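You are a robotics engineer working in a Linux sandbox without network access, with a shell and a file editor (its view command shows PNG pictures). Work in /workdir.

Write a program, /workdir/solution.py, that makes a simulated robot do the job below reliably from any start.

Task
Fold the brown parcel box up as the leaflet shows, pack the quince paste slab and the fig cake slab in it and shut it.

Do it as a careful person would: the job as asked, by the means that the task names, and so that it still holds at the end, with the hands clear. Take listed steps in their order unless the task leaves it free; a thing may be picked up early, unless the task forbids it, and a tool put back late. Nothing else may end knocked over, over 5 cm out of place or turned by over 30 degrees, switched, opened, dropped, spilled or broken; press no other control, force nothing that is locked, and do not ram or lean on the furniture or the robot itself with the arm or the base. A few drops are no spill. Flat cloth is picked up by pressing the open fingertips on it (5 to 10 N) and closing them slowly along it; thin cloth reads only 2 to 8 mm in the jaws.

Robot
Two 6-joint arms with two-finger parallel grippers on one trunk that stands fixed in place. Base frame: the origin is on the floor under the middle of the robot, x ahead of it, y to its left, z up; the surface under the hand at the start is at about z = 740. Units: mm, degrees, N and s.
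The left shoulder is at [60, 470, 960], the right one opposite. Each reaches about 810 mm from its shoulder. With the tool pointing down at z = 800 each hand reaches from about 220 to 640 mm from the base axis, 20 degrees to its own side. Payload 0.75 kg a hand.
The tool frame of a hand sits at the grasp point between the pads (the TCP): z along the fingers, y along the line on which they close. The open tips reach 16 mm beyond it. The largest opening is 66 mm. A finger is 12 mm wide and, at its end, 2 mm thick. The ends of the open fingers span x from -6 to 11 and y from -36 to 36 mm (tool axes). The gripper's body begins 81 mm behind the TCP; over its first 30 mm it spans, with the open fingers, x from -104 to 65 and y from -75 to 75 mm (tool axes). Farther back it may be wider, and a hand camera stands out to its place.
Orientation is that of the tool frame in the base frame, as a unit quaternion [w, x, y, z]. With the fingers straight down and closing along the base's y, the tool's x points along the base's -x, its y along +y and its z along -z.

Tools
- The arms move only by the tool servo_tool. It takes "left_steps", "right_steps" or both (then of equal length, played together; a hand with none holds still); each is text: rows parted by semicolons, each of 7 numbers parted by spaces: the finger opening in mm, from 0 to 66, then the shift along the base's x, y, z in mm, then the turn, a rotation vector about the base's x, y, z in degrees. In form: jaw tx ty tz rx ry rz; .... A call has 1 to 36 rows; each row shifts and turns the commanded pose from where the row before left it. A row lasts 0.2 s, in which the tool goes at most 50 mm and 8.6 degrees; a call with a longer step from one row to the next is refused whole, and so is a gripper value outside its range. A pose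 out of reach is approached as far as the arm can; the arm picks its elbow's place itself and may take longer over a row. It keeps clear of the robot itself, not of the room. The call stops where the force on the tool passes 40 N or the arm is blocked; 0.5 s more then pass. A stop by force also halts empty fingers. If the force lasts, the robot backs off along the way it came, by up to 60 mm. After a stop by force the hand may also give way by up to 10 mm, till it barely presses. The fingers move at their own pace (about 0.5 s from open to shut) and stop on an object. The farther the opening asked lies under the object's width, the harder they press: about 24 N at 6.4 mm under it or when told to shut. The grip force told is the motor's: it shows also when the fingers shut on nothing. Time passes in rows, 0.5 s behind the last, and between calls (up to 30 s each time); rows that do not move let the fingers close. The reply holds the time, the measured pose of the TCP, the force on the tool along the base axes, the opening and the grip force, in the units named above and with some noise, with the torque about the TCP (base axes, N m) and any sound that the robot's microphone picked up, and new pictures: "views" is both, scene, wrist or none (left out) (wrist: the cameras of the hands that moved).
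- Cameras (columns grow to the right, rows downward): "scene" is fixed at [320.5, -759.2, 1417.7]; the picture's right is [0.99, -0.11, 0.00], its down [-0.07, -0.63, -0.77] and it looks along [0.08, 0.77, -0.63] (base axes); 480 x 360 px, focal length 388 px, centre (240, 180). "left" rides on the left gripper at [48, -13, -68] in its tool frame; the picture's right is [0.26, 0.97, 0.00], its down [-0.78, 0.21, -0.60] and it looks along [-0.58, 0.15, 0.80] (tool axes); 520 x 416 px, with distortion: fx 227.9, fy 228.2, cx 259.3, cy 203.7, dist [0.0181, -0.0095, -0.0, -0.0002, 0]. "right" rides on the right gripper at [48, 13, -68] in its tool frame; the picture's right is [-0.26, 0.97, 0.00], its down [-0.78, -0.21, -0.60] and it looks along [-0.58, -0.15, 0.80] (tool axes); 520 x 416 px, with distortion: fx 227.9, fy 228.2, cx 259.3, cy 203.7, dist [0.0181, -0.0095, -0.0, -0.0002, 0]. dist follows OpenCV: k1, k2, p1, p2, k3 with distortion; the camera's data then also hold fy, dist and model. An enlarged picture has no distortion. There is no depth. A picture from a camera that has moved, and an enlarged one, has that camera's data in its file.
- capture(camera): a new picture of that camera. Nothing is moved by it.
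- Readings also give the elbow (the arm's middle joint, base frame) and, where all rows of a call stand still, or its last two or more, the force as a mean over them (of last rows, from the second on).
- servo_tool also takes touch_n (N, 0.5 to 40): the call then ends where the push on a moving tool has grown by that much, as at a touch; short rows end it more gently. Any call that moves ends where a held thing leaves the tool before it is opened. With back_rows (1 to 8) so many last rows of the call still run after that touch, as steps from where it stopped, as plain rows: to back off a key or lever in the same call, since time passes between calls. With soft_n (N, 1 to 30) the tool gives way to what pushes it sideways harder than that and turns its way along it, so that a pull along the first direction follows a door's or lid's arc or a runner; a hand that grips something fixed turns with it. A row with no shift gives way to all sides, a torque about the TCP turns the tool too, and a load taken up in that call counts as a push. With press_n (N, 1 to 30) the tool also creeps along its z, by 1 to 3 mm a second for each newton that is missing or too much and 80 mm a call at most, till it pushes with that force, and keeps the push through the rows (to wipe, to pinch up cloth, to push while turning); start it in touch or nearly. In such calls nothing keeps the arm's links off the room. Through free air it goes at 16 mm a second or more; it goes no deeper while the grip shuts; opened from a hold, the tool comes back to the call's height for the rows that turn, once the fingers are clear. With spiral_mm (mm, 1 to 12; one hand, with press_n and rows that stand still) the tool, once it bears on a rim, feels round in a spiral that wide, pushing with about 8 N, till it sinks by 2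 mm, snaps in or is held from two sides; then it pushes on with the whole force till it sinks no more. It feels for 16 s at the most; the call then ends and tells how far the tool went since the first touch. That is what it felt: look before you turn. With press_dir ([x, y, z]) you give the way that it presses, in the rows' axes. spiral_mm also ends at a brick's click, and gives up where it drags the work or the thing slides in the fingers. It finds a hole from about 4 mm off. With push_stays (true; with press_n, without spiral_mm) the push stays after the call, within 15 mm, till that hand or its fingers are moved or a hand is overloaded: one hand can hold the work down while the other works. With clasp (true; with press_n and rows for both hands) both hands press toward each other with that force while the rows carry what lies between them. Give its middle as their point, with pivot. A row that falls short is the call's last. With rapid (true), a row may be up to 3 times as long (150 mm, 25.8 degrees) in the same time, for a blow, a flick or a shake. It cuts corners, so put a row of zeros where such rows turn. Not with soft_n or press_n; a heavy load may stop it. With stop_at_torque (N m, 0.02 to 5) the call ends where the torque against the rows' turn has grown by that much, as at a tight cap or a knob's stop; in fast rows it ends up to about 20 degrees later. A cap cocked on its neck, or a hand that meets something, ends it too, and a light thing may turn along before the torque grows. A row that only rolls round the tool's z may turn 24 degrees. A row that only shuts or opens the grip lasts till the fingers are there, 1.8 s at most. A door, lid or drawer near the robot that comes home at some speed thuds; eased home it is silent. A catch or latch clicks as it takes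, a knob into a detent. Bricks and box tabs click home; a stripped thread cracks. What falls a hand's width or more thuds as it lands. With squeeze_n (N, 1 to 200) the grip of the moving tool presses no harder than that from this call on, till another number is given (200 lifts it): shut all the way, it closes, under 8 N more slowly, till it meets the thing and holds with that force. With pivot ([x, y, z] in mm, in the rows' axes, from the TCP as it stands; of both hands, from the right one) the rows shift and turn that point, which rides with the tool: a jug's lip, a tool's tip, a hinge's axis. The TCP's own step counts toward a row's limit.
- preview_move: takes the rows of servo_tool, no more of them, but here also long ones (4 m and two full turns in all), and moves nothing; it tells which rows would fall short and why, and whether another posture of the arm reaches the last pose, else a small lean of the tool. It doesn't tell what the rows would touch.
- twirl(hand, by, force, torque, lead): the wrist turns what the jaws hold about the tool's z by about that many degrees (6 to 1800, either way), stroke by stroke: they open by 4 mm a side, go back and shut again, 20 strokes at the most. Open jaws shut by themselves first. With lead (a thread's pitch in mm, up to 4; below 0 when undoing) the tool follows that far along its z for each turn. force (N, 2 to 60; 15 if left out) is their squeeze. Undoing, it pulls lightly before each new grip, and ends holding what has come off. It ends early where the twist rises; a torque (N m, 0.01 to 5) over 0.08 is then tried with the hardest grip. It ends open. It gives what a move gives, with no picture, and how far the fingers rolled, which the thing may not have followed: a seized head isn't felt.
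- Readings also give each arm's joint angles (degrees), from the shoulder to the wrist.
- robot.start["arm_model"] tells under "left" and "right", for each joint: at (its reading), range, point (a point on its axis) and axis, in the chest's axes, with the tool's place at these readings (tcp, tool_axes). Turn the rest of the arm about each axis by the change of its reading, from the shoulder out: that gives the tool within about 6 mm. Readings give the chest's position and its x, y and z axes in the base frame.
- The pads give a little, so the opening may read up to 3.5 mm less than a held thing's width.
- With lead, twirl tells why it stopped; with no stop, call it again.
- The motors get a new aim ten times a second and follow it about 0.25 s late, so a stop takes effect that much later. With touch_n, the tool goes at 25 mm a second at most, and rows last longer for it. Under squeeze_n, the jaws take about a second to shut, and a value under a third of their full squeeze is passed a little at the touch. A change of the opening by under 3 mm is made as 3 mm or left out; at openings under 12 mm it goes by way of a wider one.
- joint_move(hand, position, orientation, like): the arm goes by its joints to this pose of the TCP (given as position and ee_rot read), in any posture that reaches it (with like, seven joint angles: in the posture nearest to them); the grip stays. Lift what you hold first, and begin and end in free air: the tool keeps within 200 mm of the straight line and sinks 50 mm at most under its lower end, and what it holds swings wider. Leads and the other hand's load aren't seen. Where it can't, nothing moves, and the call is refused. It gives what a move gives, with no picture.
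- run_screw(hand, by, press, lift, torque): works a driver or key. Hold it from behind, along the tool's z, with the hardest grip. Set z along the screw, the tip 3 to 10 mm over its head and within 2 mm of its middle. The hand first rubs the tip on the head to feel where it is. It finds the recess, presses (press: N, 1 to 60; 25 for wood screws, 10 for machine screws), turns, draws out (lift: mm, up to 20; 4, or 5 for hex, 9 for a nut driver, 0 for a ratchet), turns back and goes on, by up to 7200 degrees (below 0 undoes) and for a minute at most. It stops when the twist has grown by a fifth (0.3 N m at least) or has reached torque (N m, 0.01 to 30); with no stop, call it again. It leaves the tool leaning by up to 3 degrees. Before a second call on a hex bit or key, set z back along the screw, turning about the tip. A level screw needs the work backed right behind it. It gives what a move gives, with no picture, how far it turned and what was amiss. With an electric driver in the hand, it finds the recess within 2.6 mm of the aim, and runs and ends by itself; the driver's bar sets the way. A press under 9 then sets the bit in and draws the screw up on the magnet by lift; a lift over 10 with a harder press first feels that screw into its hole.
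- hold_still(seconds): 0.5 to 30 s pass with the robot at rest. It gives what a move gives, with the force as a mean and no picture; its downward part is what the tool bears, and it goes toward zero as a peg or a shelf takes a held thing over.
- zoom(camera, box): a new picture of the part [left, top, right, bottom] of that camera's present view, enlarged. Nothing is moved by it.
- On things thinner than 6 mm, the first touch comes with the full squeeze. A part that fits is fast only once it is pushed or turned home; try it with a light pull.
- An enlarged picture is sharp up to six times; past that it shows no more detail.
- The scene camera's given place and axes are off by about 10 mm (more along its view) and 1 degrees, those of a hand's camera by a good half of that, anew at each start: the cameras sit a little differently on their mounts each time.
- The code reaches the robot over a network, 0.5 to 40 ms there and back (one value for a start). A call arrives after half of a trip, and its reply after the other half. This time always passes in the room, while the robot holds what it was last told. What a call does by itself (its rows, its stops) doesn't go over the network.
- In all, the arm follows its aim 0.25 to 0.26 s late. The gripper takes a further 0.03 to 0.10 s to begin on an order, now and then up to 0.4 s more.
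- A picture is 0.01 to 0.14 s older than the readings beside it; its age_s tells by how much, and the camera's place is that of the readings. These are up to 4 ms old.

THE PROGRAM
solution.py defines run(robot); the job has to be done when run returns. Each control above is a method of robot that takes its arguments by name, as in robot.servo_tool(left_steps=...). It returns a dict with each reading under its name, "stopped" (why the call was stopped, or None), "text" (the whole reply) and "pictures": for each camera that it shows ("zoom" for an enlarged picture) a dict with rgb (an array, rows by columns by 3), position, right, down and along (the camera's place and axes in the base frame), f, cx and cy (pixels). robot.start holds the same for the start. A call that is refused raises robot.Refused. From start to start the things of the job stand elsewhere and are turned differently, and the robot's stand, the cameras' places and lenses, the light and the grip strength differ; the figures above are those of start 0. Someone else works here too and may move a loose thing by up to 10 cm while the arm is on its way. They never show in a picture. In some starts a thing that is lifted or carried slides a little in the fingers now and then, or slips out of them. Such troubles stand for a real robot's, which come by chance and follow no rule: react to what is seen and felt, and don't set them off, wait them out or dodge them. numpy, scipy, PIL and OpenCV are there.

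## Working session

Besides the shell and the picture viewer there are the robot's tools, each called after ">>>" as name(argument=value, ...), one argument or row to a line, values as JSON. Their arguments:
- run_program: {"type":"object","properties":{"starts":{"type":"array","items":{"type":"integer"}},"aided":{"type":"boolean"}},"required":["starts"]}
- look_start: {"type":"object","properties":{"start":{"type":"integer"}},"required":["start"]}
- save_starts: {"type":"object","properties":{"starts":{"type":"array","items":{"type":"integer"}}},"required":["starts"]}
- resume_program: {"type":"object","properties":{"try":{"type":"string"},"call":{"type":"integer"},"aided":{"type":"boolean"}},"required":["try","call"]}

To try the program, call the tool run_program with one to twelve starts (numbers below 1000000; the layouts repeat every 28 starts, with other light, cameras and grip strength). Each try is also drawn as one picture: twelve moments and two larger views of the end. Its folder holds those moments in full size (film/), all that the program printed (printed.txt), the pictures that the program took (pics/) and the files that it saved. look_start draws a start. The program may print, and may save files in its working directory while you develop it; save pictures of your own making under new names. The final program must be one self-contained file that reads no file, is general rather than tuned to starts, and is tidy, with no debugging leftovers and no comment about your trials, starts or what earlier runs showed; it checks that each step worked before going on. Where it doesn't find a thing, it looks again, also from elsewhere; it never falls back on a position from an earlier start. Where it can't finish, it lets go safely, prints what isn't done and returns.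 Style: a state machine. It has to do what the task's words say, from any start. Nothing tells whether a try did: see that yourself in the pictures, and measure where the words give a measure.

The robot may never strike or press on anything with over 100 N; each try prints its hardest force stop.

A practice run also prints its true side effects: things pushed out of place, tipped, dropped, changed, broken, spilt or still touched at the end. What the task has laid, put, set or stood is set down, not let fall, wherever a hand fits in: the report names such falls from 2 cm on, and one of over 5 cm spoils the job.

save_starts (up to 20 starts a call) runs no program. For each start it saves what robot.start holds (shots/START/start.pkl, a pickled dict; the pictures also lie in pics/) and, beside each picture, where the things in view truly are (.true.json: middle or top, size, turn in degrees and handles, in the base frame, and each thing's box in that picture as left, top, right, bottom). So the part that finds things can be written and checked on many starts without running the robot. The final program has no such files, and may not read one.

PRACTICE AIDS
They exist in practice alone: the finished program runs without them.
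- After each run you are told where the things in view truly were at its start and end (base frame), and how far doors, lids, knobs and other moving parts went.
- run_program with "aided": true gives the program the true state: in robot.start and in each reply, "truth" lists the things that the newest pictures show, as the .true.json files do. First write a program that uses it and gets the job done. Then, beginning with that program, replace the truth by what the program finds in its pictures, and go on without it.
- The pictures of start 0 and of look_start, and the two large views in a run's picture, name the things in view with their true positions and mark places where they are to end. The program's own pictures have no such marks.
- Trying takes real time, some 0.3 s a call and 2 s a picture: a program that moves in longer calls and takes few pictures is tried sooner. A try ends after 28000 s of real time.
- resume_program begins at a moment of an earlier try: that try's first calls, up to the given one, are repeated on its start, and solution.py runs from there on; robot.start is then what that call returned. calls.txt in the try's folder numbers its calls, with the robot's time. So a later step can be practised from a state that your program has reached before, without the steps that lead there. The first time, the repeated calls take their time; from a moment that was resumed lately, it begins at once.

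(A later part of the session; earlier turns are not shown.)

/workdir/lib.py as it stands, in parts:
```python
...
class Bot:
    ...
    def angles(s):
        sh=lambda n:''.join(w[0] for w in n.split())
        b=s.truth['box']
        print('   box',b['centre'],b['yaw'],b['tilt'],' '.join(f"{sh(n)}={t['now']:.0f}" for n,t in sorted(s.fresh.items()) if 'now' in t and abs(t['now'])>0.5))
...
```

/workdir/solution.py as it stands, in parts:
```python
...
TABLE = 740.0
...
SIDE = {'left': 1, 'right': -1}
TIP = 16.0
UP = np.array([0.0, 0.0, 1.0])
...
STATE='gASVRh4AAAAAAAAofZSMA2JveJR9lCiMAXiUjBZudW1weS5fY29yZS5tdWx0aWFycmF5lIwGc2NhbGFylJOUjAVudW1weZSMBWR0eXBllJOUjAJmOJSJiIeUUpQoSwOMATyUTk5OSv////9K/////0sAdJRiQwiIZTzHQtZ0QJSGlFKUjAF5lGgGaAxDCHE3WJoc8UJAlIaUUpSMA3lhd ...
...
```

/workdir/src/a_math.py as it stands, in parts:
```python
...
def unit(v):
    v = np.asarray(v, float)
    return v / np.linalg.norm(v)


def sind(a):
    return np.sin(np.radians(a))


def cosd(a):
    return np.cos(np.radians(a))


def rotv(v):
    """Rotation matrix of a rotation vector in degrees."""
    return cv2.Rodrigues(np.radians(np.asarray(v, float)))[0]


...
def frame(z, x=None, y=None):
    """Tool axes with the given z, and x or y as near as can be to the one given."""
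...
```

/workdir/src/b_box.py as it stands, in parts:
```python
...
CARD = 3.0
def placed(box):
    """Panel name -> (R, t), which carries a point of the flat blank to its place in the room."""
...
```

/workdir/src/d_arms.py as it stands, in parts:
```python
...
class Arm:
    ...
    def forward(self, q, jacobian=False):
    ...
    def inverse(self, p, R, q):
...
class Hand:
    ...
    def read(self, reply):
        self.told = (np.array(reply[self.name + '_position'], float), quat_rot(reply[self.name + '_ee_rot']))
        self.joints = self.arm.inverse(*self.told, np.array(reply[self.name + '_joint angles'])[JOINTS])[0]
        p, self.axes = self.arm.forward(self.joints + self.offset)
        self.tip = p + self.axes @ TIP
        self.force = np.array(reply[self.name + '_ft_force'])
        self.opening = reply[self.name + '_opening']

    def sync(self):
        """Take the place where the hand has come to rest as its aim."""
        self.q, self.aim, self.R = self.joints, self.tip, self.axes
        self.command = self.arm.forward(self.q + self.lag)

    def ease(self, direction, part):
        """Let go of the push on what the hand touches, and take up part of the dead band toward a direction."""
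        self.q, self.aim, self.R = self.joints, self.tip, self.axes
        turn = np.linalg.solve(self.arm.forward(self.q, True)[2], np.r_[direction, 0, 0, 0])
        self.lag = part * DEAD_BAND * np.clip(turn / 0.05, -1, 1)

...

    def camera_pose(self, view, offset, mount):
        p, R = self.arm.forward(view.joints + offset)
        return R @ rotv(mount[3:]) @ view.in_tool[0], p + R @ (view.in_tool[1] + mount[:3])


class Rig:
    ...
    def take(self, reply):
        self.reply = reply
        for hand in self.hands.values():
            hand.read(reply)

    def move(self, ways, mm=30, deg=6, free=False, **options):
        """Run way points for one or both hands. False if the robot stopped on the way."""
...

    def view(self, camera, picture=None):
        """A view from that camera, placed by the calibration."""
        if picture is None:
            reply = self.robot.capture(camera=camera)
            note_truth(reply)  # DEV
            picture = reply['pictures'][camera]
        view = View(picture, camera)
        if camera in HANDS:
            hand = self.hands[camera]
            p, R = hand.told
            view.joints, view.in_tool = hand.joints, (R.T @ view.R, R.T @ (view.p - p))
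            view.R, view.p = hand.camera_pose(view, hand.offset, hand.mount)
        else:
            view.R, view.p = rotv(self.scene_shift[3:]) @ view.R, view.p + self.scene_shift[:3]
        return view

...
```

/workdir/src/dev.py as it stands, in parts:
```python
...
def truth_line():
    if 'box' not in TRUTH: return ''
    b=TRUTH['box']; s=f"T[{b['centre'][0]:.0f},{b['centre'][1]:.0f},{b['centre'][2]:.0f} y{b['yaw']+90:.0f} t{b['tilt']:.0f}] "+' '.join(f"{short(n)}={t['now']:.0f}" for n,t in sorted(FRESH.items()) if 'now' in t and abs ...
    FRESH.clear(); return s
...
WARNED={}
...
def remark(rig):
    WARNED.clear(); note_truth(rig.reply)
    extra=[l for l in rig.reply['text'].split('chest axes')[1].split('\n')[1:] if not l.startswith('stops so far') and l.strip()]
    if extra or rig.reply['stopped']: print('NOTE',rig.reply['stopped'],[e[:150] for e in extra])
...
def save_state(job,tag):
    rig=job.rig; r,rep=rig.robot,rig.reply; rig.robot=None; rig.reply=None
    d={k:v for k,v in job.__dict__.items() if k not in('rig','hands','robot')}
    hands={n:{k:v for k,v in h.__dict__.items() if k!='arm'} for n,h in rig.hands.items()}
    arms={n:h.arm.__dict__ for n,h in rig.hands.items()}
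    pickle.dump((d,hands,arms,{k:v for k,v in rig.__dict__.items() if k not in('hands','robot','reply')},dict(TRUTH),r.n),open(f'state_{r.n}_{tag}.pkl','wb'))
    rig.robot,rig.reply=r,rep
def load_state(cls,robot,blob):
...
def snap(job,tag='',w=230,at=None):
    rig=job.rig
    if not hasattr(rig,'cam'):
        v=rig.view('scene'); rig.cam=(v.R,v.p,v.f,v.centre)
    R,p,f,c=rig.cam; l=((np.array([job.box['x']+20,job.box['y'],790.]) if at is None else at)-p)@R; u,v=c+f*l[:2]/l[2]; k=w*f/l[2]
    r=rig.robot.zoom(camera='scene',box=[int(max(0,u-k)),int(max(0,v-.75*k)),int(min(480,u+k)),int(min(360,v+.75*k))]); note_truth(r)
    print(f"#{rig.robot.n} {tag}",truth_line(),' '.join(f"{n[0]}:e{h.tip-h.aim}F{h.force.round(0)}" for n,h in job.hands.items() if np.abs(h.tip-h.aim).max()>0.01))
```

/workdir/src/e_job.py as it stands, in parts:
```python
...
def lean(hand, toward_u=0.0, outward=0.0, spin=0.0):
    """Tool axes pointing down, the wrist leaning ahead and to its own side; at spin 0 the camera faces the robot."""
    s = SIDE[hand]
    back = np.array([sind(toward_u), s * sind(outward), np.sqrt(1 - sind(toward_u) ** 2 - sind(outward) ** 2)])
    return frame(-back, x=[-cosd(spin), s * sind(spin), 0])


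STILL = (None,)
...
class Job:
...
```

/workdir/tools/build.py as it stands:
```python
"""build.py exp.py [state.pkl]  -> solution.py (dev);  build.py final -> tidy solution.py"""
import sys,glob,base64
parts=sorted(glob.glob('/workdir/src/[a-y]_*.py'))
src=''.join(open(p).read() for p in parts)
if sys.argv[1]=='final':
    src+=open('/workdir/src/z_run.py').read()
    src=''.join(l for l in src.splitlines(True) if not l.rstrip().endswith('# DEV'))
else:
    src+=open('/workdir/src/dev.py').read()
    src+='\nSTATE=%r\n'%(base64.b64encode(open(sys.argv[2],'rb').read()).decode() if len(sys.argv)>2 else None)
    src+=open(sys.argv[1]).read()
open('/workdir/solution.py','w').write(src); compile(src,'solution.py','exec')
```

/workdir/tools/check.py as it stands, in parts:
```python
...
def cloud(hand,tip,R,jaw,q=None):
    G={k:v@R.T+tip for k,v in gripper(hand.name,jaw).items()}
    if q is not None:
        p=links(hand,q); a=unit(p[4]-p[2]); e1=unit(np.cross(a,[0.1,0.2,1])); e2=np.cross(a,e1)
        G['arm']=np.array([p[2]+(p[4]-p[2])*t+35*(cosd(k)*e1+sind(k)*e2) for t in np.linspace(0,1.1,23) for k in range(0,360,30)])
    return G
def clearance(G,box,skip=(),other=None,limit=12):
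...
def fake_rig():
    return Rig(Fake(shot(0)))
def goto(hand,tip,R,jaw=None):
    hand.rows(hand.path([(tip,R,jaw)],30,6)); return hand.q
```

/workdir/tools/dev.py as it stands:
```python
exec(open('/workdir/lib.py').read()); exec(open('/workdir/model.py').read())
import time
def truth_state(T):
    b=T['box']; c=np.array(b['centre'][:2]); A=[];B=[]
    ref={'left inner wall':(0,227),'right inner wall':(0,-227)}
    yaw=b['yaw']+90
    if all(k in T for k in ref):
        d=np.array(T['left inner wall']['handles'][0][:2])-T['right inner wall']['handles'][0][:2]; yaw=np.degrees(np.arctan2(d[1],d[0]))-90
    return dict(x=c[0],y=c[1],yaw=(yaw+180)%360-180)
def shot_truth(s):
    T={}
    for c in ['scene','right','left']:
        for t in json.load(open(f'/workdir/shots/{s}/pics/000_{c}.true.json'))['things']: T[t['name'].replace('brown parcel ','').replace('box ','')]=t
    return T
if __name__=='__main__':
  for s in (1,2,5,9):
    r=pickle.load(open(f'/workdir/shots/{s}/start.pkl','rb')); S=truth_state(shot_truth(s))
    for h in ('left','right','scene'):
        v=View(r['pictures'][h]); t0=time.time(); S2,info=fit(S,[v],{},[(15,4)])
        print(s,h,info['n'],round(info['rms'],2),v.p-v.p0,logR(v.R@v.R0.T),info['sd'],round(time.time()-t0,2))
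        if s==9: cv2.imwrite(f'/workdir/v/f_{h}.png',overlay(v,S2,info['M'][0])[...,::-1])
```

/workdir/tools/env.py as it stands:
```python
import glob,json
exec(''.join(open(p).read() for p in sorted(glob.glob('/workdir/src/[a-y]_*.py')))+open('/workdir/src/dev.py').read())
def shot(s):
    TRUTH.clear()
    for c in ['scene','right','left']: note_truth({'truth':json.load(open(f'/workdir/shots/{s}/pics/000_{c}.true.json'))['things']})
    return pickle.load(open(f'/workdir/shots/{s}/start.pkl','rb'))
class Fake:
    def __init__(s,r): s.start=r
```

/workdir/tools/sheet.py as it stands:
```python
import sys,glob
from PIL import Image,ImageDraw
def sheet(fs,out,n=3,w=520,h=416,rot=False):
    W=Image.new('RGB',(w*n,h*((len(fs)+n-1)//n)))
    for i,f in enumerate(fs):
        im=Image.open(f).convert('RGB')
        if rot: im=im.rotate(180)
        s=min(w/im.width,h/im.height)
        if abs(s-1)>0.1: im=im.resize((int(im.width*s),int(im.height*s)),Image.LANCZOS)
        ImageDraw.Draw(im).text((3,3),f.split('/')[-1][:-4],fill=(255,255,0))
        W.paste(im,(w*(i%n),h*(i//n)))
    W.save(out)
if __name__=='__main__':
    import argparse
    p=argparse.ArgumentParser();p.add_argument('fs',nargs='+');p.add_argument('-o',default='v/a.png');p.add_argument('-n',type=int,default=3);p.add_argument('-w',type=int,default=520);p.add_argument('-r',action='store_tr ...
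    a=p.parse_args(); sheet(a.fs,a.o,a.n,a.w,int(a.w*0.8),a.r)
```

```bash
cd /workdir; cat > /tmp/p1.py <<'EOF'
exec(open('/workdir/tools/check.py').read())
def ear_grip(box,side,wall,psi,a=42,b=38,flip=1):
    s=SIDE[side]; k=1 if wall=='back' else -1
    R,t=placed(box)[f'{side} {wall} ear']
    back=np.array([k*sind(psi),s*cosd(psi),0])
    return R@[k*(56.5+a),s*(95+b),1.5]+t, R@frame(-back,x=[-k*flip,0,0])
def branches(h,tip,R):
    out=[]
    for q4,q5 in ((30,50),(120,40),(-60,50),(-150,-50),(-60,-50),(60,-50),(150,-50),(-150,50)):
        for q6 in (-120,0,120):
            q,e=h.arm.inverse(tip-R@TIP,R,np.array([35,30,110,q4,q5,q6.__float__()]))
            if e<.1 and not any(np.abs(q-o).max()<1 for o in out): out.append(q)
    return out
if __name__=='__main__':
 for wall,x,psi,flip,extra in (('back',340,35,-1,{}),('back',340,20,1,{}),('front',390,35,-1,{'back':86}),('front',400,20,1,{'back':86})):
  rig=fake_rig(); h=rig.hands['left']
  for q in branches(h,*ear_grip({'x':x,'y':0,'yaw':0,f'left {wall} ear':45},'left',wall,psi,flip=flip)):
    print(wall,x,psi,flip); h.joints=q; p,h.axes=h.arm.forward(q); h.tip=p+h.axes@TIP; h.sync(); WARNED.clear(); o=[]
    for th in (0,30,60,90,120,150,172):
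        box={'x':x,'y':0,'yaw':0,wall:th,f'left {wall} ear':45*cosd(th),**extra}
        tip,R=ear_grip(box,'left',wall,psi,flip=flip); q=goto(h,tip,R,3)
        o.append(f"{th} {q[3:].round(0)} "+clearance(cloud(h,tip,R,3,q),box,skip=[f'left {wall} ear']))
    print('   ',' | '.join(o))
EOF
python3 /tmp/p1.py
```

```text
back 340 35 -1
REACH left [358.6 122.1 773.7] 7.4 [  48.   28.  132.  175.   30. -111.]
    0 [ 50.  87. 173.]  | 30 [ 55.  56. 142.]  | 60 [82. 44. 85.]  | 90 [92. 48. 36.] block/table:10 | 120 [88. 41.  6.]  | 150 [112.  23. -40.]  | 172 [ 175.   30. -111.] 
back 340 35 -1
REACH left [385.4 129.2 784.8] 12.1 [  30.   32.  117.  -91.  -38. -175.]
    0 [-130.  -87.   -7.]  | 30 [-125.  -56.  -38.]  | 60 [-98. -44. -95.]  | 90 [ -88.  -48. -144.] block/table:10 | 120 [ -92.  -41. -174.]  | 150 [ -69.  -22. -175.]  | 172 [  -3.  -29. -175.] 
back 340 20 1
REACH left [388.1 130.1 785.1] 7.2 [  23.   40.  110.   87.   59. -175.]
    0 [ 54.  67. -15.]  | 30 [ 76.  42. -58.]  | 60 [ 110.   50. -122.]  | 90 [ 102.   63. -157.]  | 120 [  87.   59. -175.]  | 150 [  87.   39. -175.]  | 172 [ 127.   26. -175.] 
back 340 20 1
    0 [-126.  -67.  165.]  | 30 [-104.  -42.  122.]  | 60 [-70. -50.  58.]  | 90 [-78. -63.  23.]  | 120 [-93. -59.   3.]  | 150 [-93. -39. -22.]  | 172 [-52. -27. -72.] 
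front 390 35 -1
REACH left [300.3 123.2 775.8] 22.8 [  54.   24.  139. -175.   30. -102.]
    0 [-159.   46. -124.]  | 30 [-175.   27.  -65.]  | 60 [-175.   46.  -30.]  | 90 [-175.   55.    1.] block/table:10 | 120 [-175.   47.   46.]  | 150 [-175.   43.   91.]  | 172 [-175.   49.  115.] 
front 390 35 -1
REACH left [326.3 130.5 784.9] 12.7 [ 33.  28. 128. -79. -41. 175.]
    0 [ 21. -46.  56.]  | 30 [-45. -23. 123.]  | 60 [-79. -39. 175.]  | 90 [-76. -47. 175.] block/table:10 | 120 [-85. -41. 175.]  | 150 [-118.  -49.  175.]  | 172 [-130.  -71.  175.] 
front 400 20 1
    0 [ -15.  -34. -104.] block/platform:-10 | 30 [-81. -36. -31.]  | 60 [-86. -57.  -6.]  | 90 [-70. -64.  15.]  | 120 [-60. -52.  49.]  | 150 [-94. -39. 113.]  | 172 [-118.  -53.  151.] 
front 400 20 1
REACH left [336.3 130.5 784.9] 5.8 [ 26.  37. 122.  96.  58. 175.]
    0 [165.  34.  76.] block/platform:-10 | 30 [ 99.  36. 149.]  | 60 [ 94.  57. 174.]  | 90 [110.  64. 175.]  | 120 [120.  52. 175.]  | 150 [ 87.  39. 175.]  | 172 [ 60.  53. 175.] 
```

```bash
cd /workdir; python3 - <<'EOF'
p='/workdir/src/d_arms.py'; s=open(p).read()
s=s.replace('''    def view(self, camera, picture=None):''','''    def swing(self, name, tip, R, flipped):
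        """Go to a pose through free air by the joints, with the wrist bent the usual way or the other."""
        hand = self.hands[name]
        q = hand.posture(tip, R, flipped) - hand.offset
        p, Q = hand.arm.forward(q)
        x, y, z, w = Rotation.from_matrix(Q).as_quat()
        self.take(self.robot.joint_move(hand=name, position=p.tolist(), orientation=[w, x, y, z],
                                        like=np.insert(q, 2, 0).tolist()))
        remark(self)  # DEV
        hand.lag = np.zeros(6)
        hand.sync()

    def view(self, camera, picture=None):''')
s=s.replace('''    def camera_pose(''','''    def posture(self, tip, R, flipped):
        """Joint angles for a pose, with the wrist bent the usual way or the other."""
        best = (np.inf, None)
        for roll in (-130, -45, 45, 130):
            for twist in (-120, 0, 120):
                seed = np.array([35, 30, 110, roll, -50 if flipped else 50, twist], float)
                q, miss = self.arm.inverse(tip - R @ TIP, R, seed)
                best = min(best, (miss + 100 * ((q[4] < 0) != flipped), q), key=lambda pair: pair[0])
                if best[0] < 0.1:
                    return best[1]
        return best[1]

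    def camera_pose(''')
open(p,'w').write(s)
EOF
cat >> src/e_job.py <<'EOF'

    # -- places and simple moves

    @property
    def axes(self):
        return rotv([0, 0, self.box['yaw']])

    def at(self, u, v, z):
        return self.axes @ [u, v, z] + [self.box['x'], self.box['y'], TABLE]

    def on_panel(self, name, u, v, z, **angles):
        """Room place of a point of the flat blank, and the panel's turn, with some creases at other angles."""
        R, t = placed({**self.box, **angles})[name]
        return R @ [u, v, z] + t, R

    def hold(self, name, u, v, R, jaw=0):
        """Pin the card to the table with the fingertips."""
        self.rig.move({name: [(self.at(u, v, 90), R, jaw), (self.at(u, v, 18),)]}, free=True)
        self.rig.move({name: [(self.at(u, v, CARD - 5), R)]}, mm=6)

    def lift_off(self, name, height=80):
        hand = self.hands[name]
        self.rig.move({name: [(hand.aim + [0, 0, 15],), (hand.aim + [0, 0, height],)]}, mm=20, free=True)

    def scoop(self, name, edge, inward, R, radius, angle):
        """Raise a flat panel by its edge: the lower finger comes in along the table and lifts it round its crease."""
        rig, hand = self.rig, self.hands[name]
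        to_middle = 33 * np.sign(R[:, 1] @ inward) * R[:, 1]
        sweep = unit(np.cross(UP, edge - hand.arm.points[0]))
        sweep /= sweep @ inward
        start = edge - 6 * sweep + to_middle
        rig.move({name: [(start + 70 * UP, R, 66), (start + 14 * UP,)]}, free=True)
        rig.move({name: [(start - 1.5 * UP, R)]}, mm=6)
        gap = (edge - (hand.tip - to_middle)) @ inward
        print('   down', hand.tip - start, hand.force, round(gap, 1))  # DEV
        hand.ease(UP, 0.5)
        rig.move({name: [STILL]})
        rate = hand.arm.forward(hand.q + hand.offset, True)[2][:3, 0] @ inward
        p, R = hand.arm.forward(hand.q + hand.offset + [(gap + 5) / rate, 0, 0, 0, 0, 0])
        rig.move({name: [(p + R @ TIP, R)]}, mm=2.5)
        print('   in', (hand.tip - to_middle - edge) @ inward, hand.tip[2] - to_middle[2], hand.force)  # DEV
        start = hand.aim
        return rig.move({name: [(start + radius * ((1 - cosd(a)) * inward + sind(a) * UP),)
                                for a in np.arange(4, angle + 1, 4)]}, mm=4)
EOF
cat > exp.py <<'EOF'
def ear_grip(job,side,wall,th,e,psi=20,a=42,b=38):
    s=SIDE[side]; k=1 if wall=='back' else -1
    p,R=job.on_panel(f'{side} {wall} ear',k*(56.5+a),s*(95+b),1.5,**{wall:th,f'{side} {wall} ear':e})
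    return p,R@frame([-k*sind(psi),-s*cosd(psi),0],x=[-k,0,0])
def run(robot):
    job=load_state(Job,robot,STATE); rig=job.rig; L=job.hands['left']; A=job.axes
    job.hold('right',85,-40,A@lean('right',0,20))
    job.scoop('left',job.at(85,147,0),A@[0,-1,0],A@lean('left',0,25),52,64); snap(job,'scooped')
    rig.move({'left':[(L.aim+A@[0,40,10],),(L.aim+A@[0,50,80],)]},free=True)
    p,R=ear_grip(job,'left','back',0,40)
    rig.swing('left',p-90*R[:,2],R,True); print(L.joints,L.tip-(p-90*R[:,2])); snap(job,'flipped')
    p0,_=ear_grip(job,'left','back',0,30)
    rig.move({'left':[(p0-35*R[:,2],R,30)]},free=True)
    rig.move({'left':[(p0,R,30),(p,R,20),(p,R,0),STILL,STILL]},mm=6); snap(job,'pinched'); print(L.opening)
    job.lift_off('right',60); rig.move({'right':[(job.at(0,-330,120),)]},free=True)
    save_state(job,'pinched'); last=0
    for th in (45,90,120,145,165):
        rig.move({'left':[ear_grip(job,'left','back',t,42*cosd(t)) for t in range(last+5,th+1,5)]},mm=5,deg=5); snap(job,f'th{th}'); last=th
    rig.move({'left':[ear_grip(job,'left','back',t,42*cosd(t)) for t in range(160,84,-5)]},mm=5,deg=5)
    rig.move({'left':[(None,None,30),STILL,(L.aim-50*L.R[:,2],)]},mm=10); snap(job,'released')
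EOF
python3 tools/build.py exp.py runs/017_start0/state_9_cal.pkl
```

```text
(no output)
```

>>> resume_program(
  try="017_start0",
  call=9,
  aided=true,
)

```text
start 0: the program ran to its end; ended at 72 s after 30 calls; force stops 0; side effects: none; picture: runs/019_start0/film.png
truly, at the start (base frame, mm): brown parcel box middle [331.0, 38.0, 741.0], turned -89.0 degrees; quince paste slab middle [463.0, 295.0, 750.0], turned -106.0 degrees; brown parcel box inside top [335.0, 38.0, 743.0], turned -89.0 degrees; fig cake slab middle [377.0, -335.0, 750.0], turned -114.0 degrees; brown parcel box left back ear middle [416.0, 160.0, 741.0], turned to 0.0 degrees (shut 90.0, open 0.0); brown parcel box right wall top middle [334.0, -129.0, 741.0], turned to 0.0 degrees (shut 90.0, open 0.0); brown parcel box right inner wall middle [335.0, -164.0, 741.0], turned to 0.0 degrees (shut 90.0, open 0.0); brown parcel box left wall top middle [327.0, 205.0, 741.0], turned to 0.0 degrees (shut 90.0, open 0.0); brown parcel box left inner wall middle [326.0, 240.0, 741.0], turned to 0.0 degrees (shut 90.0, open 0.0); brown parcel box right outer wall middle [334.0, -93.0, 741.0], turned to -0.0 degrees (shut 90.0, open 0.0); brown parcel box left outer wall middle [328.0, 169.0, 741.0], turned to -0.0 degrees (shut 90.0, open 0.0); brown parcel box right front ear middle [246.0, -84.0, 741.0], turned to -0.0 degrees (shut 90.0, open 0.0); brown parcel box left lid wing middle [505.0, 153.0, 741.0], turned to 0.0 degrees (shut 90.0, open 0.0); brown parcel box right back ear middle [421.0, -80.0, 741.0], turned to 0.0 degrees (shut 90.0, open 0.0); brown parcel box left front ear middle [241.0, 156.0, 741.0], turned to -0.0 degrees (shut 90.0, open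 0.0); brown parcel box back wall middle [420.0, 40.0, 741.0], turned to -0.0 degrees (shut 90.0, open 0.0)
truly, at the end (base frame, mm): brown parcel box middle [272.0, 8.0, 747.0], turned -85.0 degrees; quince paste slab middle [462.0, 281.0, 750.0], turned -105.0 degrees; brown parcel box inside top [276.0, 8.0, 748.0], turned -85.0 degrees; fig cake slab middle [377.0, -335.0, 750.0], turned -114.0 degrees; brown parcel box left back ear middle [349.0, 135.0, 743.0], turned to 2.0 degrees (shut 90.0, open 0.0); brown parcel box left lid wing middle [438.0, 133.0, 742.0], turned to -0.1 degrees (shut 90.0, open 0.0); brown parcel box left inner wall middle [255.0, 209.0, 748.0], turned to 0.4 degrees (shut 90.0, open 0.0); brown parcel box left wall top middle [258.0, 174.0, 748.0], turned to 0.4 degrees (shut 90.0, open 0.0); brown parcel box left outer wall middle [261.0, 139.0, 747.0], turned to 0.2 degrees (shut 90.0, open 0.0); brown parcel box right inner wall middle [289.0, -193.0, 749.0], turned to 0.7 degrees (shut 90.0, open 0.0); brown parcel box right wall top middle [286.0, -158.0, 748.0], turned to 0.7 degrees (shut 90.0, open 0.0); brown parcel box back wall middle [360.0, 15.0, 742.0], turned to 6.2 degrees (shut 90.0, open 0.0); brown parcel box lid middle [447.0, 23.0, 742.0], turned to -0.5 degrees (shut 90.0, open 0.0); brown parcel box right outer wall middle [283.0, -122.0, 748.0], turned to 0.7 degrees (shut 90.0, open 0.0); brown parcel box left front ear middle [175.0, 120.0, 757.0], turned to 0.0 degrees (shut 90.0, open 0.0); brown parcel box right back ear middle [369.0, -104.0, 742.0], turned to 1.2 degrees (shut 90.0, open 0.0)
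truly, parts that move: brown parcel box left back ear turns from 90 (shut) to 0 (open) degrees: 0 at the start, 0 to 40.3 on the way, 2 at the end; brown parcel box right wall top turns from 90 (shut) to 0 (open) degrees: 0 at the start, 0 to 0.7 on the way, 0.7 at the end; brown parcel box right inner wall turns from 90 (shut) to 0 (open) degrees: 0 at the start, 0 to 0.7 on the way, 0.7 at the end; brown parcel box left wall top turns from 90 (shut) to 0 (open) degrees: 0 at the start, 0 to 0.4 on the way, 0.4 at the end; brown parcel box left inner wall turns from 90 (shut) to 0 (open) degrees: 0 at the start, 0 to 0.4 on the way, 0.4 at the end; brown parcel box right outer wall turns from 90 (shut) to 0 (open) degrees: -0 at the start, -0 to 0.7 on the way, 0.7 at the end; brown parcel box left outer wall turns from 90 (shut) to 0 (open) degrees: -0 at the start, -0 to 0.2 on the way, 0.2 at the end; brown parcel box right front ear turns from 90 (shut) to 0 (open) degrees: -0 at the start, -0 to -0 on the way, 0 at the end
   down [-0.2  0.6  0.3] [-10.6   7.1  10.5] 6.6
   in -4.900508064376724 740.4656032113309 [3.8 8.8 3.2]
#18 scooped T[334,37,742 y2 t0] lbe=29 l:e[ 4.7 -0.8  3.4]F[-6.  4.  1.] r:e[4.2 2.  4.4]F[-5. -7.  8.]
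[   9.3   43.1   86.7 -125.2  -76.   157.7] [-3.7 -0.1 -5.6]
#21 flipped T[334,37,742 y2 t0] lbe=29 r:e[4.1 2.1 4.5]F[-4. -7.  7.]
#24 pinched T[334,37,742 y2 t0] lbe=40 l:e[4.4 3.4 1.7]F[ 1.  5. -0.] r:e[4.2 2.1 4.4]F[-5. -7.  7.]
2.0
#28 th45 T[320,29,747 y4 t5] back=22 front=5 lbe=20 l:e[2.2 1.  1.3]F[ 2. -0.  3.] r:e[-1.1 -0.7 -0.3]F[ 4.  2. -4.]
NOTE stopped in row 17 (left hand): the held thing left the tool; the commanded pose is now the measured one ['stopped in row 17 (left hand): the held thing left the tool; the commanded pose is now the measured one']
#30 th90 T[272,8,747 y5 t6] back=6 lbe=2 
#32 th120 T[272,8,747 y5 t6] back=6 lbe=2 l:e[-2.   0.3 -2.7]F[ 5. -0. -5.]
#34 th145 T[272,8,747 y5 t6] back=6 lbe=2 l:e[-1.4  1.8 -2.1]F[ 4. -1. -5.]
#36 th165 T[272,8,747 y5 t6] back=6 lbe=2 l:e[-1.3  1.4 -1.3]F[ 4. -2. -5.]
#39 released T[272,8,747 y5 t6] back=6 lbe=2 l:e[-1.4 -1.  -1.3]F[ 5. -2. -5.]
```

```bash
cd /workdir; ls runs/019_start0/pics | tr '\n' ' '; python3 tools/sheet.py -n 3 -w 480 $(ls runs/019_start0/pics/*_zoom.png | head -5)
```

```text
014_scene.json 014_scene.png 024_scene.json 024_scene.png 025_zoom.json 025_zoom.png 029_zoom.json 029_zoom.png 032_zoom.json 032_zoom.png 038_zoom.json 038_zoom.png 040_zoom.json 040_zoom.png 043_zoom.json 043_zoom.png 045_zoom.json 045_zoom.png 047_zoom.json 047_zoom.png 051_zoom.json 051_zoom.png 
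```

View /workdir/v/a.png

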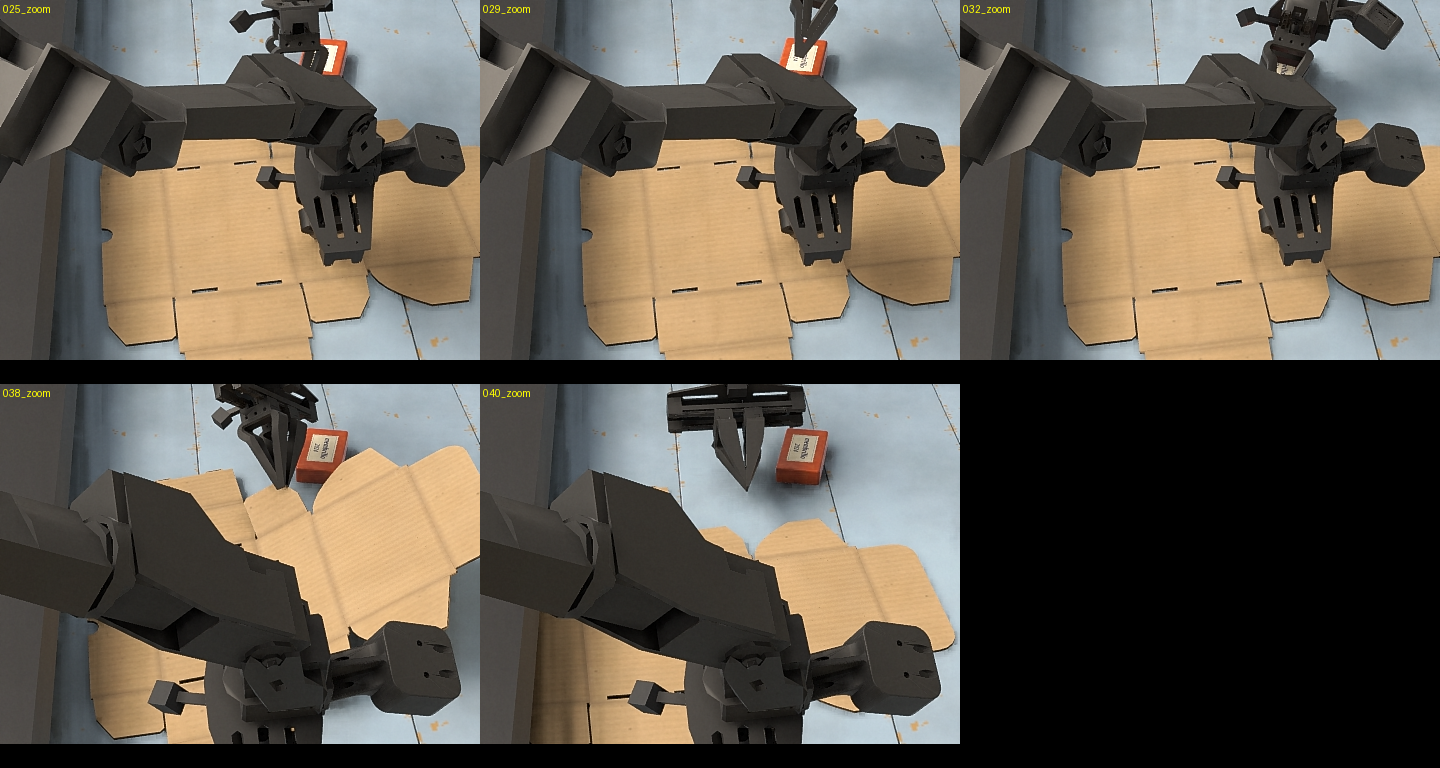

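```bash
cd /workdir; cat > exp.py <<'EOF'
def ear_grip(job,side,wall,th,e,psi=28,a=46,b=10,n=0):
    s=SIDE[side]; k=1 if wall=='back' else -1
    p,R=job.on_panel(f'{side} {wall} ear',k*(56.5+a),s*(95+b),1.5+n,**{wall:th,f'{side} {wall} ear':e})
    return p,R@frame([-k*sind(psi),-s*cosd(psi),0],x=[-k,0,0])
def run(robot):
    job=load_state(Job,robot,STATE); rig=job.rig; L=job.hands['left']; A=job.axes; E=52
    p,R=ear_grip(job,'left','back',0,E)
    rig.swing('left',job.at(90,150,110),R,True)
    job.hold('right',-60,35,A@lean('right',0,25,90),66)
    job.scoop('left',job.at(92,147,0),A@[0,-1,0],R,52,E); snap(job,'scooped')
    save_state(job,'scooped')
    rig.move({'left':[(ear_grip(job,'left','back',0,E,a=40,b=42,n=30)[0],R),(ear_grip(job,'left','back',0,E,n=29)[0],R)]},mm=5); snap(job,'in')
    rig.move({'left':[(ear_grip(job,'left','back',0,E,n=max(0,j/2-3))[0],R,j) for j in (58,50,42,34,26,18,12,0,0,0)]},mm=6); snap(job,'pinched'); print(L.opening)
    save_state(job,'pinched'); last=0
    for th in (45,100,120,145,165):
        rig.move({'left':[ear_grip(job,'left','back',t,E*cosd(t),a=46-3*(t>=90)) for t in range(last+5,th+1,5)]},mm=5,deg=5); snap(job,f'th{th}'); last=th
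        if th==100: job.lift_off('right',30); rig.move({'right':[(job.at(-60,-330,150),)]},free=True); snap(job,'free')
    rig.move({'left':[ear_grip(job,'left','back',t,E*cosd(t)) for t in range(160,84,-5)]},mm=5,deg=5)
    rig.move({'left':[(None,None,30),STILL,(L.aim-70*L.R[:,2],)]},mm=10); snap(job,'released')
EOF
cat > /tmp/p1.py <<'EOF'
exec(open('/workdir/tools/check.py').read()); exec(open('/workdir/exp.py').read())
job=Job(Fake(shot(0))); job.box={'x':333,'y':38,'yaw':1}; h=job.hands['left']; g=job.hands['right']
def put(h,tip,R,fl):
    q=h.posture(tip,R,fl); h.joints=q; h.tip,h.axes=tip,R; h.sync(); return q
hp,hR=job.at(-60,35,3),job.axes@lean('right',0,25,90); q=put(g,hp,hR,False); O=cloud(g,hp,hR,66,q); print(q)
put(h,*ear_grip(job,'left','back',0,52),True)
for th in (0,30,60,90,100,120,150,172):
    box={**job.box,'back':th,'left back ear':52*cosd(th)}; tip,R=ear_grip(job,'left','back',th,52*cosd(th)); q=goto(h,tip,R,3)
    print(th,q.round(0),clearance(cloud(h,tip,R,3,q),box,skip=['left back ear'],other=O if th<101 else None,limit=25),'||',clearance(O,box,skip=['base','front'],limit=20) if th<101 else '')
EOF
python3 /tmp/p1.py; python3 tools/build.py exp.py runs/017_start0/state_9_cal.pkl
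```

```text
[ 64.8  47.4  79.3  20.4  32.4 -41.6]
0 [  24.   56.   71. -134.  -75.  174.] f+/table:6 f-/back:6 f+/back:7 f-/table:8 f+/lw:14 rail/table:15 f-/lw:16 f-/lid:18 f+/lid:20 || f+/table:1 f-/table:1
30 [  27.   38.  100. -122.  -44.  141.] f-/back:7 f+/back:7 f+/lw:13 f-/lw:16 f-/lid:19 f+/lid:20 || f+/table:1 f-/table:1
60 [ 26.  33. 118. -81. -42.  71.] f-/back:7 f+/back:8 f+/lw:10 f-/lw:14 f-/lid:20 f+/lid:21 || f+/table:1 f-/table:1
90 [ 23.  37. 119. -81. -55.  28.] f+/back:8 f-/back:8 f-/lw:9 f+/lw:9 f+/lid:21 f-/lid:21 || f+/table:1 f-/table:1
100 [ 23.  37. 118. -86. -55.  18.] f+/back:7 f-/back:8 f-/lw:8 f+/lw:11 f+/lid:21 f-/lid:21 || f+/table:1 f-/table:1 rail/lid:19
120 [ 26.  33. 117. -94. -49.   3.] f+/back:7 f-/back:8 f-/lw:10 f+/lw:14 f+/lid:20 f-/lid:21 || 
150 [ 36.  26. 125. -86. -26. -27.] f+/back:7 f-/back:7 f-/lw:13 f+/lw:16 f+/lid:19 f-/lid:20 || 
172 [  47.   27.  133.  -14.  -22. -104.] f+/back:7 f-/back:7 f-/lo:10 f-/base:10 f+/lo:12 f+/base:12 f-/table:13 f-/lw:14 f+/table:15 f+/lw:16 f+/lid:18 f-/lid:20 block/platform:24 || 
```

```bash
cd /workdir; sed -i 's/psi=28/psi=24/' exp.py; python3 /tmp/p1.py | head -2 | cut -c1-80; python3 tools/build.py exp.py runs/017_start0/state_9_cal.pkl
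```

```text
[ 64.8  47.4  79.3  20.4  32.4 -41.6]
0 [  24.   53.   77. -133.  -69.  172.] f+/table:6 f-/back:7 f+/back:7 f-/table:
```

>>> resume_program(
  try="017_start0",
  call=9,
  aided=true,
)

```text
start 0: the program ran to its end; ended at 71 s after 30 calls; force stops 0; side effects: none; picture: runs/020_start0/film.png
truly, at the start (base frame, mm): brown parcel box middle [331.0, 38.0, 741.0], turned -89.0 degrees; quince paste slab middle [463.0, 295.0, 750.0], turned -106.0 degrees; brown parcel box inside top [335.0, 38.0, 743.0], turned -89.0 degrees; fig cake slab middle [377.0, -335.0, 750.0], turned -114.0 degrees; brown parcel box left back ear middle [416.0, 160.0, 741.0], turned to 0.0 degrees (shut 90.0, open 0.0); brown parcel box right wall top middle [334.0, -129.0, 741.0], turned to 0.0 degrees (shut 90.0, open 0.0); brown parcel box right inner wall middle [335.0, -164.0, 741.0], turned to 0.0 degrees (shut 90.0, open 0.0); brown parcel box left wall top middle [327.0, 205.0, 741.0], turned to 0.0 degrees (shut 90.0, open 0.0); brown parcel box left inner wall middle [326.0, 240.0, 741.0], turned to 0.0 degrees (shut 90.0, open 0.0); brown parcel box right outer wall middle [334.0, -93.0, 741.0], turned to -0.0 degrees (shut 90.0, open 0.0); brown parcel box left outer wall middle [328.0, 169.0, 741.0], turned to -0.0 degrees (shut 90.0, open 0.0); brown parcel box right front ear middle [246.0, -84.0, 741.0], turned to -0.0 degrees (shut 90.0, open 0.0); brown parcel box left lid wing middle [505.0, 153.0, 741.0], turned to 0.0 degrees (shut 90.0, open 0.0); brown parcel box right back ear middle [421.0, -80.0, 741.0], turned to 0.0 degrees (shut 90.0, open 0.0); brown parcel box left front ear middle [241.0, 156.0, 741.0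], turned to -0.0 degrees (shut 90.0, open 0.0); brown parcel box back wall middle [420.0, 40.0, 741.0], turned to -0.0 degrees (shut 90.0, open 0.0)
truly, at the end (base frame, mm): brown parcel box middle [330.0, 37.0, 742.0], turned -91.0 degrees; quince paste slab middle [463.0, 295.0, 750.0], turned -106.0 degrees; brown parcel box inside top [334.0, 37.0, 743.0], turned -91.0 degrees; fig cake slab middle [377.0, -335.0, 750.0], turned -114.0 degrees; brown parcel box left inner wall middle [334.0, 239.0, 742.0], turned to -0.0 degrees (shut 90.0, open 0.0); brown parcel box left wall top middle [333.0, 204.0, 742.0], turned to -0.0 degrees (shut 90.0, open 0.0); brown parcel box left back ear middle [420.0, 155.0, 742.0], turned to 0.0 degrees (shut 90.0, open 0.0); brown parcel box left outer wall middle [333.0, 168.0, 742.0], turned to 0.0 degrees (shut 90.0, open 0.0); brown parcel box left lid wing middle [509.0, 145.0, 742.0], turned to 0.0 degrees (shut 90.0, open 0.0); brown parcel box left front ear middle [245.0, 159.0, 742.0], turned to 0.0 degrees (shut 90.0, open 0.0); brown parcel box back wall middle [419.0, 35.0, 742.0], turned to -0.0 degrees (shut 90.0, open 0.0); brown parcel box right inner wall middle [326.0, -165.0, 742.0], turned to -0.0 degrees (shut 90.0, open 0.0); brown parcel box lid middle [506.0, 34.0, 742.0], turned to 0.0 degrees (shut 90.0, open 0.0); brown parcel box front wall middle [241.0, 39.0, 742.0], turned to 0.0 degrees (shut 90.0, open 0.0); brown parcel box right wall top middle [327.0, -130.0, 742.0], turned to 0.0 degrees (shut 90.0, open 0.0); brown parcel box right outer wall middle [327.0, -94.0, 742.0], turned to 0.0 degrees (shut 90.0, open 0.0)
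truly, parts that move: brown parcel box left back ear turns from 90 (shut) to 0 (open) degrees: 0 at the start, 0 to 1.3 on the way, 0 at the end; brown parcel box right wall top turns from 90 (shut) to 0 (open) degrees: 0 at the start, 0 to 0 on the way, 0 at the end; brown parcel box right inner wall turns from 90 (shut) to 0 (open) degrees: 0 at the start, 0 to 0 on the way, -0 at the end; brown parcel box left wall top turns from 90 (shut) to 0 (open) degrees: 0 at the start, 0 to 0 on the way, -0 at the end; brown parcel box left inner wall turns from 90 (shut) to 0 (open) degrees: 0 at the start, 0 to 0 on the way, -0 at the end; brown parcel box right outer wall turns from 90 (shut) to 0 (open) degrees: -0 at the start, -0 to -0 on the way, 0 at the end; brown parcel box left outer wall turns from 90 (shut) to 0 (open) degrees: -0 at the start, -0 to -0 on the way, 0 at the end; brown parcel box right front ear turns from 90 (shut) to 0 (open) degrees: -0 at the start, -0 to -0 on the way, 0 at the end
   down [-0.2  0.5  2.6] [ 3.   2.2 14.6] 6.5
   in 0.3795508005443722 742.9801435532747 [ 2.7  0.8 -1.3]
REACH left [418.9 135.6 803.9] 1.1 [  24.   45.   80. -132.  -72.  176.]
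#19 scooped T[331,39,742 y-1 t0]  l:e[-0.2  3.1 -5.9]F[-1. -0. -4.] r:e[2.4 4.2 6.4]F[-2. -7.  9.]
REACH left [430.2 131.2 785.7] 1.1 [  24.   48.   78. -131.  -70.  176.]
#21 in T[331,39,742 y-1 t0]  l:e[ 1.3  1.8 -0.6]F[-8.  6.  5.] r:e[2.5 4.2 6.4]F[-2. -7.  9.]
REACH left [434.7 120.1 765.4] 1.8 [  25.   52.   74. -131.  -70.  176.]
#23 pinched T[331,39,742 y-1 t0]  l:e[-1.2  2.1 -2.7]F[ 2. -1.  1.] r:e[2.5 4.2 6.4]F[-3. -7. 10.]
0.0
#25 th45 T[331,39,742 y-1 t0]  l:e[ 0.4  1.9 -2.3]F[ 4. -3. -4.] r:e[2.5 4.2 6.4]F[-3. -7.  9.]
#27 th100 T[331,39,742 y-1 t0]  l:e[ 1.4  1.6 -1. ]F[-2.  1. -3.] r:e[2.5 4.2 6.4]F[-3. -8.  9.]
#30 free T[330,37,742 y-1 t0]  l:e[ 1.3  1.6 -1.2]F[-0.  1. -4.]
#32 th120 T[330,37,742 y-1 t0]  l:e[-1.2  1.2 -1.3]F[ 5. -2. -4.] r:e[-0.3 -2.4  0.2]F[ 4.  3. -2.]
#34 th145 T[330,37,742 y-1 t0]  l:e[-0.   3.1 -0.7]F[ 5. -2. -5.] r:e[-0.3 -2.4  0.2]F[ 4.  4. -2.]
#36 th165 T[330,37,742 y-1 t0]  l:e[-0.1  3.3 -0.7]F[ 4. -2. -4.] r:e[-0.3 -2.4  0.2]F[ 4.  3. -2.]
#39 released T[330,37,742 y-1 t0]  l:e[1.4 0.  0.4]F[ 4. -2. -5.] r:e[-0.3 -2.4  0.2]F[ 4.  3. -3.]
```

```bash
cd /workdir; python3 - <<'EOF'
p='/workdir/src/e_job.py'; s=open(p).read()
i=s.index("    def scoop(")
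s=s[:i]+'''    def scoop(self, name, edge, inward, R, radius, angle, ease=None, push=6, jaw=66):
        """Raise a flat panel by its edge: the lower finger lands beside it, leans on it and lifts it round its crease."""
        rig, hand = self.rig, self.hands[name]
        to_middle = jaw / 2 * np.sign(R[:, 1] @ inward) * R[:, 1] + 5 * abs(R[2, 0]) * UP
        start = edge - 4 * inward + to_middle
        rig.move({name: [(start + 40 * UP, R, jaw), (start + 12 * UP,)]}, free=True)
        rig.move({name: [(start - UP, R)]}, mm=5)
        log = f'down {self.axes.T @ (hand.tip - start)} {hand.force}'  # DEV
        start = hand.tip + ((edge + to_middle - hand.tip) @ inward + push) * inward
        if ease is not None:
            hand.ease(UP, ease)
        rig.move({name: [(start,)]}, mm=2.5)
        print('  ', log, 'in', self.axes.T @ (hand.tip - edge - to_middle), hand.force)  # DEV
        angles = np.r_[np.arange(1, 5) * 57 / radius, np.linspace(4 * 57 / radius, angle, int(angle / 4) + 1)[1:]]
        return rig.move({name: [(start + radius * ((1 - cosd(a)) * inward + sind(a) * UP),) for a in angles]}, mm=5)
'''
open(p,'w').write(s)
EOF
python3 - <<'EOF'
s=open('/workdir/exp.py').read()
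s=s[:s.index('def run')]+'''def run(robot):
    job=load_state(Job,robot,STATE); rig=job.rig; L=job.hands['left']; A=job.axes
    job.hold('right',90,0,A@lean('right',0,25,0),0)
    for name,R in (('A',A@lean('left',0,22)),('A2',A@lean('left',0,40)),('B',ear_grip(job,'left','back',0,52,psi=15)[1])):
        if name=='B': rig.move({'left':[(job.at(90,150,110),)]},free=True); rig.swing('left',job.at(90,150,110),R,True)
        for ease,push in ((None,4),(None,7),(0,4),(0,7),(0.3,4),(0.3,7)):
            job.scoop('left',job.at(85,147,0),A@[0,-1,0],R,52,10,ease,push); rig.view('left'); print(name,ease,push,truth_line(),L.tip-L.aim)
            rig.move({'left':[(L.aim+A@[0,16,3],)]},free=True)
'''
open('/workdir/exp.py','w').write(s)
EOF
python3 tools/build.py exp.py runs/017_start0/state_9_cal.pkl
```

```text
(no output)
```

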